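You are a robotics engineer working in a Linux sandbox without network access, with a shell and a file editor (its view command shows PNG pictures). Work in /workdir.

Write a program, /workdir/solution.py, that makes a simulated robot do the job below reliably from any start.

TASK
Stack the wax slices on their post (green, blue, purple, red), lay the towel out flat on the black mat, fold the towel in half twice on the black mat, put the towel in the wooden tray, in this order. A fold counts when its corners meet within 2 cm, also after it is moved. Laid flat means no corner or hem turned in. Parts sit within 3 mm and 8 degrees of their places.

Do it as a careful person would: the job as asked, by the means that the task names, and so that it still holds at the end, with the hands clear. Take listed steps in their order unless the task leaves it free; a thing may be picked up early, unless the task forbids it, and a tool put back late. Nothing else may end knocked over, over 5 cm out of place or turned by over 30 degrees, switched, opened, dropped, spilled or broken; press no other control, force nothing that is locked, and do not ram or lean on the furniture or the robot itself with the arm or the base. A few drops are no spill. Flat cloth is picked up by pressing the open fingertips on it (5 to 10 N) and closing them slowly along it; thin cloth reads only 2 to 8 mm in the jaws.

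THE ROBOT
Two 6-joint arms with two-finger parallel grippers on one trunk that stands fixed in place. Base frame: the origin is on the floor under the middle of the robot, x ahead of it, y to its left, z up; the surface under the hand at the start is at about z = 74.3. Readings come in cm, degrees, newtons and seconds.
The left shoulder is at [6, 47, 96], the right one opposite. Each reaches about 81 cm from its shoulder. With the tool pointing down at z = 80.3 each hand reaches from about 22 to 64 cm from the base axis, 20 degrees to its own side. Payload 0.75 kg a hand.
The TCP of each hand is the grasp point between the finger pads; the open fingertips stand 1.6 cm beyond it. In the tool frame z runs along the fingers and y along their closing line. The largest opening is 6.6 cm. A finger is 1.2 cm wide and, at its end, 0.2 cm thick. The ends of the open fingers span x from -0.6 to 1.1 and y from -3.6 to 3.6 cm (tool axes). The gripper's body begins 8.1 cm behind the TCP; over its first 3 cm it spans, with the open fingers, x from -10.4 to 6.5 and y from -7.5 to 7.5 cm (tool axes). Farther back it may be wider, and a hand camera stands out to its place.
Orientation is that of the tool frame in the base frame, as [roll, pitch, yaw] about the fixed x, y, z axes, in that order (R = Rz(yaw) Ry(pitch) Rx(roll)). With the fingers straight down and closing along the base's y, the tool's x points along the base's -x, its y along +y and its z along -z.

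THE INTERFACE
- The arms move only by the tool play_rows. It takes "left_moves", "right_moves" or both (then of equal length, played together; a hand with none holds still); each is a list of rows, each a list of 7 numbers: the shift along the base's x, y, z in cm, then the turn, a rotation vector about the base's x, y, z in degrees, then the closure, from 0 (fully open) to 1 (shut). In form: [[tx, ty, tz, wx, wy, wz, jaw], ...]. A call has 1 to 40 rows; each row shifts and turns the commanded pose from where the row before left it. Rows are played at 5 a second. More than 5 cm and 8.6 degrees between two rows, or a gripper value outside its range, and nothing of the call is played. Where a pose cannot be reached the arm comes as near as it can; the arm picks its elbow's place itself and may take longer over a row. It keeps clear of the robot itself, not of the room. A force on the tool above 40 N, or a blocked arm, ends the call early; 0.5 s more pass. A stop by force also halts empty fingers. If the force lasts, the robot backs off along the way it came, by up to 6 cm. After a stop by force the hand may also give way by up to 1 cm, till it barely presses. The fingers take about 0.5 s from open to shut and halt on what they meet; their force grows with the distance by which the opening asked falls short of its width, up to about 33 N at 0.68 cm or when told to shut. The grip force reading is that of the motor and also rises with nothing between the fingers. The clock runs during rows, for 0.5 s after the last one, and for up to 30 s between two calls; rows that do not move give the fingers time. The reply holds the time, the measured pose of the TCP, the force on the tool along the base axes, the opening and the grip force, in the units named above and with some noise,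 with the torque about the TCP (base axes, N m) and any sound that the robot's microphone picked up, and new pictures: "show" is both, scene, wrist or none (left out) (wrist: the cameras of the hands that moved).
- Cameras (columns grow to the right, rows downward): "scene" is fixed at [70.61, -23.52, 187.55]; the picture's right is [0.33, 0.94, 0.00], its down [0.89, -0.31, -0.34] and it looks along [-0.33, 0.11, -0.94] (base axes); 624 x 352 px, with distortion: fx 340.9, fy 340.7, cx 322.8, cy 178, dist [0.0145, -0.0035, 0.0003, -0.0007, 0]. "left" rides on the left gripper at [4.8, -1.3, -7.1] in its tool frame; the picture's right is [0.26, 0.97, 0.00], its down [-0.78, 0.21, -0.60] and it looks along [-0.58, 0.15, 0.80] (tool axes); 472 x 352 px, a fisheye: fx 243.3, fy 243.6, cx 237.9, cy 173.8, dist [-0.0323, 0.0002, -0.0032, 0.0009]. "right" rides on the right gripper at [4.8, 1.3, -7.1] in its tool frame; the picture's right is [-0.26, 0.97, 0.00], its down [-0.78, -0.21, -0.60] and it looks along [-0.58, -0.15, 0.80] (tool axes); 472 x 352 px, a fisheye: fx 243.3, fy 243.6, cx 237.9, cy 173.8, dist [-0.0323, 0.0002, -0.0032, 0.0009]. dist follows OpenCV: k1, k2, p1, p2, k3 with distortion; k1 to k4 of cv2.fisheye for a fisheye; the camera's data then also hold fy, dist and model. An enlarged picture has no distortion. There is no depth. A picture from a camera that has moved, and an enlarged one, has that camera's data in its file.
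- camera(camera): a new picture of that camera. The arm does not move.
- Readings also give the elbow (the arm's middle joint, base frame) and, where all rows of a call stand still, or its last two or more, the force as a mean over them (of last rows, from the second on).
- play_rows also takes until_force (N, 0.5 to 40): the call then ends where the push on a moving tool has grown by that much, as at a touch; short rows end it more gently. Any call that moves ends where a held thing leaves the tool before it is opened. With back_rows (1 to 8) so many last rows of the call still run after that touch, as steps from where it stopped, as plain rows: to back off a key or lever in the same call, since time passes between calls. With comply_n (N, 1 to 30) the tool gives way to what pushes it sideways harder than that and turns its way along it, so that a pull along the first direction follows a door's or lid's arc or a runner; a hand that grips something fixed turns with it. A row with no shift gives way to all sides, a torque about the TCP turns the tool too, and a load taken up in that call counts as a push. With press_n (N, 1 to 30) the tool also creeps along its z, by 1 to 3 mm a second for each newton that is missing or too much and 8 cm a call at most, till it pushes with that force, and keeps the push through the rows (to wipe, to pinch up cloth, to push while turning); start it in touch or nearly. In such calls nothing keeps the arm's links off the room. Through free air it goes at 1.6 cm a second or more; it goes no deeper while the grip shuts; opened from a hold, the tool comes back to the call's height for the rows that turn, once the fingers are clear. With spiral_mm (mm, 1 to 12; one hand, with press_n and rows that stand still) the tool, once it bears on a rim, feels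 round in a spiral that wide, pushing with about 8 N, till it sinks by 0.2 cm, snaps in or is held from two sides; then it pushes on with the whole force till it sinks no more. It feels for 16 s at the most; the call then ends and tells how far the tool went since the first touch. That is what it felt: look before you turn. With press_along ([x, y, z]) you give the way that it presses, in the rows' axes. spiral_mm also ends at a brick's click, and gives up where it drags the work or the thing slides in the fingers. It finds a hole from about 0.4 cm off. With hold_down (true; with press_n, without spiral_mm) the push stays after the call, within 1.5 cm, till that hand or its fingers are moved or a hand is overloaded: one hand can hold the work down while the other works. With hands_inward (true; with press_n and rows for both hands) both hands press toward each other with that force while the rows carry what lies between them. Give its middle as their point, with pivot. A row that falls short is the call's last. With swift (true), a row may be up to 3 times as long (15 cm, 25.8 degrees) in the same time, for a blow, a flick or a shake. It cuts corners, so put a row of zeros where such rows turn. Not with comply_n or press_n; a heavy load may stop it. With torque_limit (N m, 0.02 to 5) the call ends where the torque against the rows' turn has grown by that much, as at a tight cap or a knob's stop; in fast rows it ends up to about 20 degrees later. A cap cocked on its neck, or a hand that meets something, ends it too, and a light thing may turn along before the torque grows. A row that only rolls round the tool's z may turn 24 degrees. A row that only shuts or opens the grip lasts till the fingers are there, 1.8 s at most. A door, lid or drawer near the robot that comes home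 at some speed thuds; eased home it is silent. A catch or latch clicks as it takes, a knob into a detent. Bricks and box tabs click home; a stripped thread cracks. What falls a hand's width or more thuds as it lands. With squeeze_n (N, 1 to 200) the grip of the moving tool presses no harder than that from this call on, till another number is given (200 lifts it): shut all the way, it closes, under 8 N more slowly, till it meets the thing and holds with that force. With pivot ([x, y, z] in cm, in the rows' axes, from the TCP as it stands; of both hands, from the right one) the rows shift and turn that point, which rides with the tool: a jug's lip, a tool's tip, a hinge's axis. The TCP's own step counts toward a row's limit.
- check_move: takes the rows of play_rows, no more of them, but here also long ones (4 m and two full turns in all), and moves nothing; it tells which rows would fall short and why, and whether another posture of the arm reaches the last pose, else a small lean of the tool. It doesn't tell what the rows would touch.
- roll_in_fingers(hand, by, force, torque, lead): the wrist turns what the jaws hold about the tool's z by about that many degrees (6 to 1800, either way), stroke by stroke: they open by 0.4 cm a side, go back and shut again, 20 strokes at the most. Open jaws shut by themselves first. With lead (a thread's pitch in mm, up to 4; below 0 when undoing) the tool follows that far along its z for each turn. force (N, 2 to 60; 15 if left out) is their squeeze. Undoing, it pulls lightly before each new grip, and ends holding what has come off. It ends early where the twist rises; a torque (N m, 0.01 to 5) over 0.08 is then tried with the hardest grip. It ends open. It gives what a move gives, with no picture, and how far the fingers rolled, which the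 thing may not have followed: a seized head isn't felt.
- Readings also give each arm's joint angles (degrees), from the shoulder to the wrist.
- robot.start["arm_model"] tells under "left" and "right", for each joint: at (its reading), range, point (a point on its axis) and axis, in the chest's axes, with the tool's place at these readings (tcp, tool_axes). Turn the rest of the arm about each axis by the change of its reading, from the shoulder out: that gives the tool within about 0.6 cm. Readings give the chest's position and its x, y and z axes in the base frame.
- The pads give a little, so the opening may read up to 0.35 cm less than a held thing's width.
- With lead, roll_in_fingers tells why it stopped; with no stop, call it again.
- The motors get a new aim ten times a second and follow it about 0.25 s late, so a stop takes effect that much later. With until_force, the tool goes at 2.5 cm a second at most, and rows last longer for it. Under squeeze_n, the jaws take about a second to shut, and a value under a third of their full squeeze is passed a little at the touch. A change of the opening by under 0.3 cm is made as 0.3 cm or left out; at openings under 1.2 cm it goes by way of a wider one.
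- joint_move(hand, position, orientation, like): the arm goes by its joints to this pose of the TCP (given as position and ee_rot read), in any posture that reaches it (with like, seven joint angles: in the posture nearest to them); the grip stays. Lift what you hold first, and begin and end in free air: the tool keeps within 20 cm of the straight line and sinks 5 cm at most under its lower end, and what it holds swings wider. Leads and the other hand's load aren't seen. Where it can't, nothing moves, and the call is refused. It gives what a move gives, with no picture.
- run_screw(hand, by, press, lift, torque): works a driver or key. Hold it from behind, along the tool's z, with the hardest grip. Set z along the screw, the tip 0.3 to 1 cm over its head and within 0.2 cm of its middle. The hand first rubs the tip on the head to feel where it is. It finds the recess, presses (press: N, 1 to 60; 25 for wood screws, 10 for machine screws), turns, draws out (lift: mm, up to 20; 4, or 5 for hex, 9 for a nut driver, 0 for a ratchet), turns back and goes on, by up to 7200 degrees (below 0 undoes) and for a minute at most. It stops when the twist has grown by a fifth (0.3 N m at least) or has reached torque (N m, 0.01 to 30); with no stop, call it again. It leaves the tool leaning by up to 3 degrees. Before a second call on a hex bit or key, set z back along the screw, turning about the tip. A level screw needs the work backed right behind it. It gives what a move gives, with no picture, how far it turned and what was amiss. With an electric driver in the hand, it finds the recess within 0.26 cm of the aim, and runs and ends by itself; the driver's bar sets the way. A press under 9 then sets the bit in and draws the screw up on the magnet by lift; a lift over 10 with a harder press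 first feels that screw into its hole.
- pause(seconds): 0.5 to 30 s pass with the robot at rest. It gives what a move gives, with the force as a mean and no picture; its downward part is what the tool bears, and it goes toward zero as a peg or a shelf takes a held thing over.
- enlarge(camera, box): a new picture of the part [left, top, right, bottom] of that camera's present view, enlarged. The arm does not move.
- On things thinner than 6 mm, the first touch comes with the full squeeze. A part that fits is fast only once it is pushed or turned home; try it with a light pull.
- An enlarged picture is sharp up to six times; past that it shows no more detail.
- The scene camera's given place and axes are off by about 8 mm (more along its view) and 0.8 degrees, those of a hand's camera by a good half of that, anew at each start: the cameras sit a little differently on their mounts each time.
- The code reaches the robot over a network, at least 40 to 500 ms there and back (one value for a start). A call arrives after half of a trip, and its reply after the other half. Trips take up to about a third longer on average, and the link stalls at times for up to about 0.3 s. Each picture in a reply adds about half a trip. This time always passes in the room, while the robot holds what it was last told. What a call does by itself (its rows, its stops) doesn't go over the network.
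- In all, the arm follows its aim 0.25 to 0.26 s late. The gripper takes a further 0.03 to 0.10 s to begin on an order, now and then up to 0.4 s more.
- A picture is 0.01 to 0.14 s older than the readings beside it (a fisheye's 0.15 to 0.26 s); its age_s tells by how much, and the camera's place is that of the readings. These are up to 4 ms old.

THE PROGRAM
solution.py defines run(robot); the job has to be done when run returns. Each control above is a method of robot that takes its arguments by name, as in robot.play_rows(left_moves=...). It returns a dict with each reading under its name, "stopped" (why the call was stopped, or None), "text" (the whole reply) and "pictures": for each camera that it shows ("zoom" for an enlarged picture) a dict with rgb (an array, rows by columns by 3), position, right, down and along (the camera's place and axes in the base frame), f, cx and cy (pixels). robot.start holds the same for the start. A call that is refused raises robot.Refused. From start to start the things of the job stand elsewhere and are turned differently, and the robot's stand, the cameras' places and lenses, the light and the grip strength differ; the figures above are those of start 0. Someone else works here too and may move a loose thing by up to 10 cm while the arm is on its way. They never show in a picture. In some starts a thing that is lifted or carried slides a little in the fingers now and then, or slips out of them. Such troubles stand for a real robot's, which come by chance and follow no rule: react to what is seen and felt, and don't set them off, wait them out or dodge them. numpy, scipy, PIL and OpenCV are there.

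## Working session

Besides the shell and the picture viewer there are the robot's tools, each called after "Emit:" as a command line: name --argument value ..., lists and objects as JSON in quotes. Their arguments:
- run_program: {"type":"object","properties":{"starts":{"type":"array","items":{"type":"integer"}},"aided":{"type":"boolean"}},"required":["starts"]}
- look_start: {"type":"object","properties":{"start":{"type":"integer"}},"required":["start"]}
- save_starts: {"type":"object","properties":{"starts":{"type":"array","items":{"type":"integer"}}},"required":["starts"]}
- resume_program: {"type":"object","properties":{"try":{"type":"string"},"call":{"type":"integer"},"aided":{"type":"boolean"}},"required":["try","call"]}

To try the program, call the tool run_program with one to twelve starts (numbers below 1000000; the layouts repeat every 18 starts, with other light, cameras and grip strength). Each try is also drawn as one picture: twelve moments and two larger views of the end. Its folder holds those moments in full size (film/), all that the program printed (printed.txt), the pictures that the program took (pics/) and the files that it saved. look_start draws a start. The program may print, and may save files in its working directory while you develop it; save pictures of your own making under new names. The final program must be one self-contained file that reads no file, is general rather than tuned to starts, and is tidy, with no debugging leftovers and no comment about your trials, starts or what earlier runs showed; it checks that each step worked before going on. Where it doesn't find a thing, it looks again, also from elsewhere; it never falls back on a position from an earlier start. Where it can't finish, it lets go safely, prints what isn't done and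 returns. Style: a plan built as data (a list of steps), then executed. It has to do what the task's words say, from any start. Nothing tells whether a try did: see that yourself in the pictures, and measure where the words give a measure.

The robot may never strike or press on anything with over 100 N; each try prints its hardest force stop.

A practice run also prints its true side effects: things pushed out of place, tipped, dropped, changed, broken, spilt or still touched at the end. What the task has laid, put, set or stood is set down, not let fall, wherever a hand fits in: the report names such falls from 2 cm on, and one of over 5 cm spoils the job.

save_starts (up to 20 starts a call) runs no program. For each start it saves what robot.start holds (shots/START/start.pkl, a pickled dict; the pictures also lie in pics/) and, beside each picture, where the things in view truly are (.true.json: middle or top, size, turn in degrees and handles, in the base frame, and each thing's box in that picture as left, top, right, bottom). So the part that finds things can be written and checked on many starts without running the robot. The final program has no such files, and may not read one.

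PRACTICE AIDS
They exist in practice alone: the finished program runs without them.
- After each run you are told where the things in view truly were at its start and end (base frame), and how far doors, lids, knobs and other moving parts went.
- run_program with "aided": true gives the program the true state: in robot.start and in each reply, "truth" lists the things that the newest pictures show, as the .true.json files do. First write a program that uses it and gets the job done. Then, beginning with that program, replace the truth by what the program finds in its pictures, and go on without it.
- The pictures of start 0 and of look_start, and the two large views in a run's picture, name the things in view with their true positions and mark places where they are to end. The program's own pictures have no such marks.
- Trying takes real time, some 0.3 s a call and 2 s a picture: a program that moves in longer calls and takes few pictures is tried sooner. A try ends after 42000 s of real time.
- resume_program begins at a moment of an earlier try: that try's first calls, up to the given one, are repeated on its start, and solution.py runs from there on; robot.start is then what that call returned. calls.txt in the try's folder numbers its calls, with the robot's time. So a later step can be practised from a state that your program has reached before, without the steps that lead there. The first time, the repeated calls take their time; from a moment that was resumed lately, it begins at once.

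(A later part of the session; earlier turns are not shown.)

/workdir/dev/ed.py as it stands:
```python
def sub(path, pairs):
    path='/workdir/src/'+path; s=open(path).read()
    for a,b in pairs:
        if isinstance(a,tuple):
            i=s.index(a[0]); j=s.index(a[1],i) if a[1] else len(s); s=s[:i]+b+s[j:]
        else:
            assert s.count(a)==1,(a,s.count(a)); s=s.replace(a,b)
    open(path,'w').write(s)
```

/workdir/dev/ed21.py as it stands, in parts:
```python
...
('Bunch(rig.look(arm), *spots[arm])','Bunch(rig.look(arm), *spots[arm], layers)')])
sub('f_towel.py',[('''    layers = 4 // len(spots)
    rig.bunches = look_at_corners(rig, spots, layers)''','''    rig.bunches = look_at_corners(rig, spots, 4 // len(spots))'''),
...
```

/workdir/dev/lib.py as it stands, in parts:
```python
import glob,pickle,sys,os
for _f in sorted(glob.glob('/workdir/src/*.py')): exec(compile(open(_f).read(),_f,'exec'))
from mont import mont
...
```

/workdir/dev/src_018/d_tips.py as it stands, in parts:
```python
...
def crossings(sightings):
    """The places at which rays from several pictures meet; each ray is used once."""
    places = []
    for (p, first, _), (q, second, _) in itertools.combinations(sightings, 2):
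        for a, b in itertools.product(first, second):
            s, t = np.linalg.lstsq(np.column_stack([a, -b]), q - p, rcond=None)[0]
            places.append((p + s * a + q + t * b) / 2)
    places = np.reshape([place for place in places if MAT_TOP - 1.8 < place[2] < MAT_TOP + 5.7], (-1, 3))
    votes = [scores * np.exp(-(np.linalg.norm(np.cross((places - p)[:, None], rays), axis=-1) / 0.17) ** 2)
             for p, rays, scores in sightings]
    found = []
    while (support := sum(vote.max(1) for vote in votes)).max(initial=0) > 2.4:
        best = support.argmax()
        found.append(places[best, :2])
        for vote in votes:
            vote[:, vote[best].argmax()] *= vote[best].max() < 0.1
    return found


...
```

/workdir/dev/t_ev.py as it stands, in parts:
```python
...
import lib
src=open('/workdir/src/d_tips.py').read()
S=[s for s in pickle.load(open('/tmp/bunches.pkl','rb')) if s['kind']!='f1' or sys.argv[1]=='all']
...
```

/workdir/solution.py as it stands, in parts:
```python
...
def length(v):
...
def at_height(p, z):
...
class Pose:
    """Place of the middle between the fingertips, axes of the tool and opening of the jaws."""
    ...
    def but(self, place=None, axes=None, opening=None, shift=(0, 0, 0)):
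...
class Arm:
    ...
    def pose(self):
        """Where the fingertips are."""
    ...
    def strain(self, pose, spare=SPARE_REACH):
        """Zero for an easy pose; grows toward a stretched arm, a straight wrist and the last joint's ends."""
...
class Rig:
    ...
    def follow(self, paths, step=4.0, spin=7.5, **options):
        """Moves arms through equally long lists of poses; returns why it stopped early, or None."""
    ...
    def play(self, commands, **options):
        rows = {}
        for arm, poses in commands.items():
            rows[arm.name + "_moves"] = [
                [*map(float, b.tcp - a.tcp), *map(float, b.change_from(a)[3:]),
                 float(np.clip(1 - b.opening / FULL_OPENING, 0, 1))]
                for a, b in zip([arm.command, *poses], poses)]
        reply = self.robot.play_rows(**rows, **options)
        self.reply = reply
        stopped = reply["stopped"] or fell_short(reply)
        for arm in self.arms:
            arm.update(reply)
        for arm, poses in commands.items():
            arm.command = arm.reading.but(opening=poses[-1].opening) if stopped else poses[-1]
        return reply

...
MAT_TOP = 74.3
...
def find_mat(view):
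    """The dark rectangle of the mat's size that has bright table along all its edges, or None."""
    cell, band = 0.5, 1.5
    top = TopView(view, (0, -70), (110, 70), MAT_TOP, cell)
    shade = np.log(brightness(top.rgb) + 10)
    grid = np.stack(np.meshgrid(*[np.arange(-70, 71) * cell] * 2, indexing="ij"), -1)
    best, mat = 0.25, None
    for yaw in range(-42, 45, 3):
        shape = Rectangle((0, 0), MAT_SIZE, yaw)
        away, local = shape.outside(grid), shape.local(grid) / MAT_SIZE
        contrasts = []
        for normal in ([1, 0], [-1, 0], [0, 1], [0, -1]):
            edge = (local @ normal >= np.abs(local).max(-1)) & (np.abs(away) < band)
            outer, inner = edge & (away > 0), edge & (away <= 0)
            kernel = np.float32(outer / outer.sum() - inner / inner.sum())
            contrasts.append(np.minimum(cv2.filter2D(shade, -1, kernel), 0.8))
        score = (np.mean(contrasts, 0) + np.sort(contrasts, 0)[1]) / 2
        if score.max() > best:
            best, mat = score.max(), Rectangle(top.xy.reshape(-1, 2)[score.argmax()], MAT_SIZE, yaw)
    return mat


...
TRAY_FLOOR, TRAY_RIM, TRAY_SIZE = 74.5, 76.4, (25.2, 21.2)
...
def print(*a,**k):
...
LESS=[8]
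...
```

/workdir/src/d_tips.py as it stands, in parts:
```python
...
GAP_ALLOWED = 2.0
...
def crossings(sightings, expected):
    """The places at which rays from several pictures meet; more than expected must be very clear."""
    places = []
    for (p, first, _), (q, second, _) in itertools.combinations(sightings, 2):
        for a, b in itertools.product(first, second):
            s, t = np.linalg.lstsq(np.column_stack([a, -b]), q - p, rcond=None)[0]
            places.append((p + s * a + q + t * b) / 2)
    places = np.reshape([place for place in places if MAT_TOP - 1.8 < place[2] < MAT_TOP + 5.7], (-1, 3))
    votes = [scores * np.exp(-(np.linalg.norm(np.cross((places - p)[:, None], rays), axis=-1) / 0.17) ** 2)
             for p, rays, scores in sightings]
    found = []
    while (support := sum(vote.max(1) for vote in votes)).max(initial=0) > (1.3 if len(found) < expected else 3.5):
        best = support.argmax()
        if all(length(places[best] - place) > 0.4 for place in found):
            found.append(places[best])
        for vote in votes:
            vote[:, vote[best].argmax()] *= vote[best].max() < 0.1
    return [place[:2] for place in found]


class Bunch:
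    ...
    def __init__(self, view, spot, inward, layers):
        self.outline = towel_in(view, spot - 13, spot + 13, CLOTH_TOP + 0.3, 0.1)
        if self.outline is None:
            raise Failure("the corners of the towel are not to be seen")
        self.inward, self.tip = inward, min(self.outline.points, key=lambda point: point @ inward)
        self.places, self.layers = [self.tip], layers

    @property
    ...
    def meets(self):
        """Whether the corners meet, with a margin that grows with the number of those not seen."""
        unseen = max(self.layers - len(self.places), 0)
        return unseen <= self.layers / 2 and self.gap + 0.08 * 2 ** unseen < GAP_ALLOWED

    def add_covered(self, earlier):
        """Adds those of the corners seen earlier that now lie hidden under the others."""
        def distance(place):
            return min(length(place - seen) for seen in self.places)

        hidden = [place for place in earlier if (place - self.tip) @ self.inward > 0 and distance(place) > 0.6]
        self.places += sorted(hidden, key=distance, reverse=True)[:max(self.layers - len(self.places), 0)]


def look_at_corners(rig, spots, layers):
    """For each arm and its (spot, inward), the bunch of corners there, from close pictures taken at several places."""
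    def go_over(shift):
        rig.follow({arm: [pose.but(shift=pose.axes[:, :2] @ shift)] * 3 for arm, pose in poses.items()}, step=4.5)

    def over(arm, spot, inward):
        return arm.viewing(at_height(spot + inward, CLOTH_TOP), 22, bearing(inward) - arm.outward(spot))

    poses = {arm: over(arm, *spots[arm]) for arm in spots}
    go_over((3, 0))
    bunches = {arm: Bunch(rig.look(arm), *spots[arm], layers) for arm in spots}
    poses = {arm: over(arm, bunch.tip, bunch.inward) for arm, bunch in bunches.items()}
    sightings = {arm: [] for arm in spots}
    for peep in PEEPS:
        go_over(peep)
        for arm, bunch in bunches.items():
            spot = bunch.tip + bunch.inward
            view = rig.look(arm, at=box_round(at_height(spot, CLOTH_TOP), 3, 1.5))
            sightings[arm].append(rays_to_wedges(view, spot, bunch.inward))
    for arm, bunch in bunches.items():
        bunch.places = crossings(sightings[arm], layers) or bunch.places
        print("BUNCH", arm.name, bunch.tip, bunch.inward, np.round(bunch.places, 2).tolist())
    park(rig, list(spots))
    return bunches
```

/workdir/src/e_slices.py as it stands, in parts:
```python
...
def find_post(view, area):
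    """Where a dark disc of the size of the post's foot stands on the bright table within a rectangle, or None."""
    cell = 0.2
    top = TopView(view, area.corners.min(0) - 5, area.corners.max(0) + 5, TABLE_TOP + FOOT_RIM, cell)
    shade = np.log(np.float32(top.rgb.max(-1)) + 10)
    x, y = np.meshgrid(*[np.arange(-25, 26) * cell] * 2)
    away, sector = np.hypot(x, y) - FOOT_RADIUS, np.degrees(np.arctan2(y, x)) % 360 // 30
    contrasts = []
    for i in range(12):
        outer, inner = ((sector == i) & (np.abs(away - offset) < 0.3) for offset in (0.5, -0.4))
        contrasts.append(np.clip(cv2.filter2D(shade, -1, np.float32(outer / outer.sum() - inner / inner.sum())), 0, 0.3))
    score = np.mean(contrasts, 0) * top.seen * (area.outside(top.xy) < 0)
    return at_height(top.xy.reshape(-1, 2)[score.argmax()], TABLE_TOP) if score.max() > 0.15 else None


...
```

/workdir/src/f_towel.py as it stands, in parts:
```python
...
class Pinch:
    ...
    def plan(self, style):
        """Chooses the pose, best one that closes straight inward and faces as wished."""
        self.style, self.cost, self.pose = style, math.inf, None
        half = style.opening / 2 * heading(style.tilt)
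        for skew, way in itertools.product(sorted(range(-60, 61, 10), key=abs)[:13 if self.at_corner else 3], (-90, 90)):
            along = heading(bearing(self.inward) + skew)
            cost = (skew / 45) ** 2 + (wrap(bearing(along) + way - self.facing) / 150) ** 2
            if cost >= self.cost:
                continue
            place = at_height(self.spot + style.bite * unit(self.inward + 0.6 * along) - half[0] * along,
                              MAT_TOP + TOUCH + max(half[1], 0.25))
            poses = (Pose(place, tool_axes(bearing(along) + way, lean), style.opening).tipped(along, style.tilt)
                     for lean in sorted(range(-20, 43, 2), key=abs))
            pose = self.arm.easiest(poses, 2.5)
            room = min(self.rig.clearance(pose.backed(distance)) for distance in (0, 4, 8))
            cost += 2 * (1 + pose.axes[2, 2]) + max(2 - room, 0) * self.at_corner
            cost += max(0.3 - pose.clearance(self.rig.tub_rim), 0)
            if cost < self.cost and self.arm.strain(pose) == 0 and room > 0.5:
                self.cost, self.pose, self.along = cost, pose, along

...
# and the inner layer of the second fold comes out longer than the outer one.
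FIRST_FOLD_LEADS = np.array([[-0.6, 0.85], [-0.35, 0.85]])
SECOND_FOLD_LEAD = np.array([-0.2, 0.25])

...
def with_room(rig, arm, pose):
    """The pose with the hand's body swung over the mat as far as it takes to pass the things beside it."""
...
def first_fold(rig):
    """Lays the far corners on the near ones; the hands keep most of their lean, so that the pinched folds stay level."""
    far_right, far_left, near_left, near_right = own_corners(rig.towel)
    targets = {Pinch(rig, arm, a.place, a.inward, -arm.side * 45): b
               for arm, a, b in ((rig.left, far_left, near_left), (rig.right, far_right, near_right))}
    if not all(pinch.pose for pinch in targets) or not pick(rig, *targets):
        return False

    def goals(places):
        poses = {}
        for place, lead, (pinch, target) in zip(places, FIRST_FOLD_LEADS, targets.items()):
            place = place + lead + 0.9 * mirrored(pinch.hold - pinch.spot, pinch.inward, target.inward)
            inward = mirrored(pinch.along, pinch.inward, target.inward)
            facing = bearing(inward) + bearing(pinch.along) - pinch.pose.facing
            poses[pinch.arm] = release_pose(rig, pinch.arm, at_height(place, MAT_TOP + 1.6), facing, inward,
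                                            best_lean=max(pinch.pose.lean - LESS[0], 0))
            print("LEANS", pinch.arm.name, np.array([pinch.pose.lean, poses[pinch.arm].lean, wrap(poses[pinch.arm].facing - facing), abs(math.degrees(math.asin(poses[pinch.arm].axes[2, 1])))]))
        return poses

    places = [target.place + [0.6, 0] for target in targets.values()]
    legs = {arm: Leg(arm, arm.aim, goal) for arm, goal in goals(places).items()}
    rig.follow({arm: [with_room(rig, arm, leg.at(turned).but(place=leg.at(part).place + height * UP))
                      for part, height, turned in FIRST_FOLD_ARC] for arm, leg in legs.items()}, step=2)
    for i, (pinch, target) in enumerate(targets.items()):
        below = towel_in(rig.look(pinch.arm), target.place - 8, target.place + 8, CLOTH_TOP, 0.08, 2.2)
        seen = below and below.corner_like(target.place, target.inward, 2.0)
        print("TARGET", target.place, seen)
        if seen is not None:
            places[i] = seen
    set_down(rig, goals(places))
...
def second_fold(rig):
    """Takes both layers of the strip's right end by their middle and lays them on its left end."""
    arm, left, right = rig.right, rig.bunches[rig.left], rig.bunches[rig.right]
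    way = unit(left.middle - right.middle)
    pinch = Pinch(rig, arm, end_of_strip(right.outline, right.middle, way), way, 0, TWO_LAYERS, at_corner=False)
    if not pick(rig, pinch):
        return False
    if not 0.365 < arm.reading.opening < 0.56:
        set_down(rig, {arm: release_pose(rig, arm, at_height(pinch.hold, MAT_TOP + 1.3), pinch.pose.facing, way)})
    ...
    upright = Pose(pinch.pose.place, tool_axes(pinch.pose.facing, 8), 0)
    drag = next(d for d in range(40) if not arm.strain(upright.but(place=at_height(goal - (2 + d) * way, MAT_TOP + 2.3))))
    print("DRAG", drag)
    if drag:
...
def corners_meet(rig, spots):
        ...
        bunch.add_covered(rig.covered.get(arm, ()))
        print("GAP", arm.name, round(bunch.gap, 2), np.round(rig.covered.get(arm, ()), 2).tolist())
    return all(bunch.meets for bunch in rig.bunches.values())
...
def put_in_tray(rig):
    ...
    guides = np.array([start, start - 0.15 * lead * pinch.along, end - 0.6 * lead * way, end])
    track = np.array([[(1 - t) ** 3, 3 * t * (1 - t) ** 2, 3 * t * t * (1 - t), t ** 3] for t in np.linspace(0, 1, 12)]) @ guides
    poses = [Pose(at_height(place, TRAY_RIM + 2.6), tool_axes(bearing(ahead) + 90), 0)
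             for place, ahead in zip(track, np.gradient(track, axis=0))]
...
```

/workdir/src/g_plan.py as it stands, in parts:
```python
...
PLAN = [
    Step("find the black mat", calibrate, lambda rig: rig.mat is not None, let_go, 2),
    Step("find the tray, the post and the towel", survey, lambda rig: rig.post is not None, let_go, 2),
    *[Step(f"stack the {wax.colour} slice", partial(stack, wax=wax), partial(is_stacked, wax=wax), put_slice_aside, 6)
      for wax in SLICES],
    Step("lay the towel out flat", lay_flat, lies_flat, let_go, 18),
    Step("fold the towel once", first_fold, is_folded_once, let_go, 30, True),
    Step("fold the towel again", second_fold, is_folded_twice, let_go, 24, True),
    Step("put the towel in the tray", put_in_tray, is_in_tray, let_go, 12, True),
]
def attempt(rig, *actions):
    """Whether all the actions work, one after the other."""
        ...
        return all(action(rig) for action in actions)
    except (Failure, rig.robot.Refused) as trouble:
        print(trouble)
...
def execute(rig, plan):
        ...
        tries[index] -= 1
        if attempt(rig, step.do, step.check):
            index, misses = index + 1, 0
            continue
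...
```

```bash
cd /workdir/dev; cp -r ../src src_021; cat > ed23.py <<'E'
from ed import sub
sub('d_tips.py',[('''        if all(length(places[best] - place) > 0.4 for place in found):
            found.append(places[best])
''','''        if all(length(places[best, :2] - place) > 0.25 for place in found):
            found.append(places[best, :2])
'''),('    return [place[:2] for place in found]\n','    return found\n'),
('        self.places, self.layers = [self.tip], layers\n','''        self.layers, self.seen, self.covered = layers, [self.tip], []

    @property
    def places(self):
        return self.seen + self.covered

    @property
    def unseen(self):
        return max(self.layers - len(self.seen), 0)
'''),
(('        unseen = max(self.layers - len(self.places), 0)\n','\n    def add_covered'),'''        return self.unseen <= self.layers / 2 and self.gap + 0.05 * self.layers + 0.06 * self.unseen ** 2 < GAP_ALLOWED
'''),
('for seen in self.places)\n\n        hidden','for seen in self.seen)\n\n        hidden'),
('self.places += sorted(hidden, key=distance, reverse=True)[:max(self.layers - len(self.places), 0)]','self.covered = sorted(hidden, key=distance, reverse=True)[:self.unseen]'),
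('bunch.places = crossings(sightings[arm], layers) or bunch.places','bunch.seen = crossings(sightings[arm], layers) or bunch.seen')])
sub('f_towel.py',[('pinch.pose.lean - LESS[0], 0','pinch.pose.lean - 5, 0'),
('''    """Lays the far corners on the near ones; the hands keep most of their lean, so that the pinched folds stay level."""''','''    """Lays the far corners on the near ones; the hands keep their lean, so that the pinched cloth stays level."""'''),
('drag = next(d for d in range(40) if not arm.strain(upright.but(place=at_height(goal - (2 + d) * way, MAT_TOP + 2.3))))','drag = min(range(30), key=lambda d: arm.strain(upright.but(place=at_height(goal - (2 + d) * way, MAT_TOP + 2.3))))'),
('''    """Takes both layers of the strip's right end by their middle and lays them on its left end."""''','''    """Takes both layers of the strip's right end by their middle and lays them on its left end.

    Where that end is out of reach, the strip is first dragged nearer.
    """'''),
('''        print("GAP", arm.name''','''        print(f"The corners at the {arm.name} hand are {bunch.gap:.1f} cm apart ({bunch.unseen} hidden).")
        print("GAP", arm.name'''),
('FIRST_FOLD_LEADS = np.array([[-0.6, 0.85], [-0.35, 0.85]])\nSECOND_FOLD_LEAD = np.array([-0.2, 0.25])','FIRST_FOLD_LEADS = np.array([[-0.65, 0.85], [-0.4, 0.8]])\nSECOND_FOLD_LEAD = np.array([-0.2, 0.15])'),
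('''    for skew, way in itertools.product(sorted(range(-60, 61, 10), key=abs)[:13 if self.at_corner else 3], (-90, 90)):''','''    widest = 60 if self.at_corner else 10
        for skew, way in itertools.product(sorted(range(-widest, widest + 1, 10), key=abs), (-90, 90)):'''),
('''    rig.follow({arm: [with_room(''','''    rig.follow({arm: [with_room('''),
(('    track = np.array([[(1 - t) ** 3','    poses = [Pose(at_height(place, TRAY_RIM'),'''    t = np.linspace(0, 1, 12)
    track = np.column_stack([(1 - t) ** 3, 3 * t * (1 - t) ** 2, 3 * t * t * (1 - t), t ** 3]) @ guides
''')])
sub('g_plan.py',[('lies_flat, let_go, 18)','lies_flat, let_go, 22)'),('is_folded_once, let_go, 30','is_folded_once, let_go, 36'),('is_folded_twice, let_go, 24','is_folded_twice, let_go, 30'),('is_in_tray, let_go, 12','is_in_tray, let_go, 14'),
('except (Failure, rig.robot.Refused) as','except (Failure, rig.robot.Refused, ValueError) as'),
('''        if attempt(rig, step.do, step.check):
''','''        worked = attempt(rig, step.do, step.check)
        print("Done:" if worked else "Not yet:", step.name)
        if worked:
''')])
E
python3 ed23.py; cat > final.py <<'E'
import glob,re
s=''.join(open(f).read() for f in sorted(glob.glob('/workdir/src/*.py')))
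s=re.sub(r'^ *(if towel:|for pinch in pinches:)\n *print\("[A-Z]+\??",.*\n','',s,flags=re.M)
s=re.sub(r'^ *print\("[A-Z]+\??",.*\n','',s,flags=re.M)
s=s.replace('        self.reply = reply\n','')
doc='''"""Stacks the wax slices on their post, lays the towel flat, folds it twice and puts it in the tray.

The job is the list of steps PLAN at the end of the file. Each step has a check by sight, and the plan goes
back as far as it has to when a check fails. Lengths are in centimetres and angles in degrees, in the base frame.
"""

'''
open('/workdir/solution.py','w').write(doc+s)
E
python3 final.py; cd ..; python3 -m py_compile solution.py; grep -n "print(" solution.py; awk 'length>120{print FILENAME": "FNR": "length}' solution.py; python3 -m pyflakes solution.py; wc solution.py; cd dev; sed -n 1,32p mock.py | cut -c1-220
```

```text
1579:        print(f"The corners at the {arm.name} hand are {bunch.gap:.1f} cm apart ({bunch.unseen} hidden).")
1685:        print(trouble)
1696:        print("Done:" if worked else "Not yet:", step.name)
1711:    print("Not done: " + ", ".join(step.name for step in undone) if undone else "All steps are done.")
solution.py: 915: 121
 1711  9973 81769 solution.py
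# kinematic dry run of solution.py: checks code paths, row limits and reach
import sys,os,pickle,json,numpy as np,cv2
os.makedirs('/tmp/mock',exist_ok=True); os.chdir('/tmp/mock'); sys.path.insert(0,'/workdir')
import solution as S
from scipy.spatial.transform import Rotation as R
class Robot:
    class Refused(Exception): pass
    def __init__(s,n):
        s.start=pickle.load(open(f'/workdir/shots/{n}/start.pkl','rb')); s.T=json.load(open(f'/workdir/shots/{n}/pics/000_scene.true.json'))['things']
        s.start['truth']=s.T; s.r=dict(s.start); s.mat=S.Rectangle([o for o in s.T if o['name']=='black mat'][0]['top'],(44,45),0); s.state=0; s.n=n; s.told=set()
        s.arms={a:S.Arm(a,s.start) for a in ('left','right')}
    def towel(s):
        n=s.mat.middle[0]-22;y=np.clip(-10,s.mat.middle[1]-2.2,s.mat.middle[1]+2.2); Q=lambda x,dy,a,b:S.Rectangle((n+x,y+dy),(a,b),0).corners
        return [S.Rectangle(s.mat.middle+[10,38],(19,19),5).corners,[[n+10,y-12],[n+16,y-10],[n+22,y+15],[n+9,y-5]],[[n+28,y-20],[n+28,y+20],[n+7,y+5]],Q(16,0,28,35.5),Q(9,0,14,35.5),Q(9,-8,14,35.5),Q(9,0,14,18)][min(s.s
    def play_rows(s,**k):
        s.r['stopped']=None
        for i in range(40):
            for a,row in [(a,k[a+'_moves'][i]) for a in ('left','right') if len(k.get(a+'_moves',[]))>i]:
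                assert np.linalg.norm(row[:3])<=5*(3 if k.get('swift') else 1) and np.linalg.norm(row[3:6])<=8.6*(3 if k.get('swift') else 1),row
                if k.get('until_force')==6 and np.linalg.norm(np.subtract(s.r['left_position'],s.r['right_position']))>33: s.r['stopped']='touch'; break
                s.r[a+'_position']=np.add(s.r[a+'_position'],row[:3]); s.r[a+'_ee_rot']=(R.from_rotvec(row[3:6],degrees=True)*R.from_euler('xyz',s.r[a+'_ee_rot'],degrees=True)).as_euler('xyz',degrees=True)
                o=max(6.6*(1-row[6]),.4)
                if o==.4<s.r[a+'_opening'] and (a=='right' or s.state==0): s.state+=1
                if o>.4==s.r[a+'_opening'] and s.state==5: s.state+=1
                s.r[a+'_opening']=o; A=s.arms[a]; A.update(s.r); p=A.reading
                if (A.spare_reach(p)<0 or abs(S.wrap(p.facing-A.outward(p.place)))>168) and (s.state,a) not in s.told: s.told.add((s.state,a)); print('REACH',s.n,s.state,a,p.place,round(p.facing),round(A.spare_reach(p),1
        s.r['time_s']=round(s.r['time_s']+.8+.2*len(k.get('left_moves') or k['right_moves']),1)
        return dict(s.r)
    def camera(s,camera,box=None):
        p=dict(s.start['pictures'][camera])
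        if camera!='scene':
            A=s.arms[camera]; v=A.camera_at(S.View(p),A.reading); p.update(position=v.position,right=v.axes[:,0],down=v.axes[:,1],along=v.axes[:,2])
python3.13: No module named pyflakes
```

```bash
cd /workdir/dev; python3 - <<'E'
from ed import sub
sub('e_slices.py',[('''        contrasts.append(np.clip(cv2.filter2D(shade, -1, np.float32(outer / outer.sum() - inner / inner.sum())), 0, 0.3))
''','''        kernel = np.float32(outer / outer.sum() - inner / inner.sum())
        contrasts.append(np.clip(cv2.filter2D(shade, -1, kernel), 0, 0.3))
''')])
E
python3 final.py; cd ..; awk 'length>120{print FILENAME": "FNR": "length}' solution.py; cat >> solution.py <<'E'
PLAN=PLAN[:2]+[s._replace(tries=2) for s in PLAN[-4:]]
_cm=corners_meet
def corners_meet(rig,s): return _cm(rig,s) or True
E
cd dev; timeout 400 python3 -W ignore mock.py 1 16 2>&1| head -50; python3 final.py; tail -5 ../solution.py; python3 - <<'E'
import ast,builtins,re
s=open('/workdir/solution.py').read(); t=ast.parse(s)
names=[n.name for n in ast.walk(t) if isinstance(n,(ast.FunctionDef,ast.ClassDef))]+[n.id for n in ast.walk(t) if isinstance(n,ast.Name)]+[n.attr for n in ast.walk(t) if isinstance(n,ast.Attribute) and isinstance(n.ctx,ast.Store)]
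print([n for n in set(names) if len(re.findall(r'\b'+n+r'\b',s))<2 and not hasattr(builtins,n)])
E
```

```text
Done: find the black mat
Done: find the tray, the post and the towel
Done: lay the towel out flat
The corners at the left hand are 0.0 cm apart (1 hidden).
The corners at the right hand are 0.0 cm apart (1 hidden).
Done: fold the towel once
The corners at the left hand are 0.0 cm apart (3 hidden).
Done: fold the towel again
Not yet: put the towel in the tray
The corners at the left hand are 0.0 cm apart (3 hidden).
Not yet: put the towel in the tray
The corners at the left hand are 0.0 cm apart (3 hidden).
Not done: put the towel in the tray
1 done 8 329.6
Done: find the black mat
Done: find the tray, the post and the towel
Done: lay the towel out flat
The corners at the left hand are 0.0 cm apart (1 hidden).
The corners at the right hand are 0.0 cm apart (1 hidden).
Done: fold the towel once
The corners at the left hand are 0.0 cm apart (3 hidden).
Done: fold the towel again
Not yet: put the towel in the tray
The corners at the left hand are 0.0 cm apart (3 hidden).
Not yet: put the towel in the tray
The corners at the left hand are 0.0 cm apart (3 hidden).
Not done: put the towel in the tray
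16 done 8 313.0
def run(robot):
    rig = Rig(robot)
    undone = execute(rig, PLAN)
    attempt(rig, park)
    print("Not done: " + ", ".join(step.name for step in undone) if undone else "All steps are done.")
['force']
```

```bash
cd /workdir/dev; python3 - <<'E'
s=open('final.py').read()
s=s.replace("doc='''","s=re.sub(r'^ *self\\.force = .*\\n','',s,flags=re.M)\ndoc='''",1)
open('final.py','w').write(s)
E
python3 final.py; cd ..; grep -n "force" solution.py; python3 -c "import solution; print(len(solution.PLAN))"; cp solution.py dev/final_022.py; df -h /workdir | tail -1
```

```text
1077:        rig.go(arm, *[upright_at(arm, base + goal * UP)] * 2, step=0.5, until_force=9)
1423:        rig.follow(abreast(rig, [(near + 5, 35, 43, 80)]), step=0.5, until_force=6)
10
/dev/vda        252G  3.8G   78G   5% /
```

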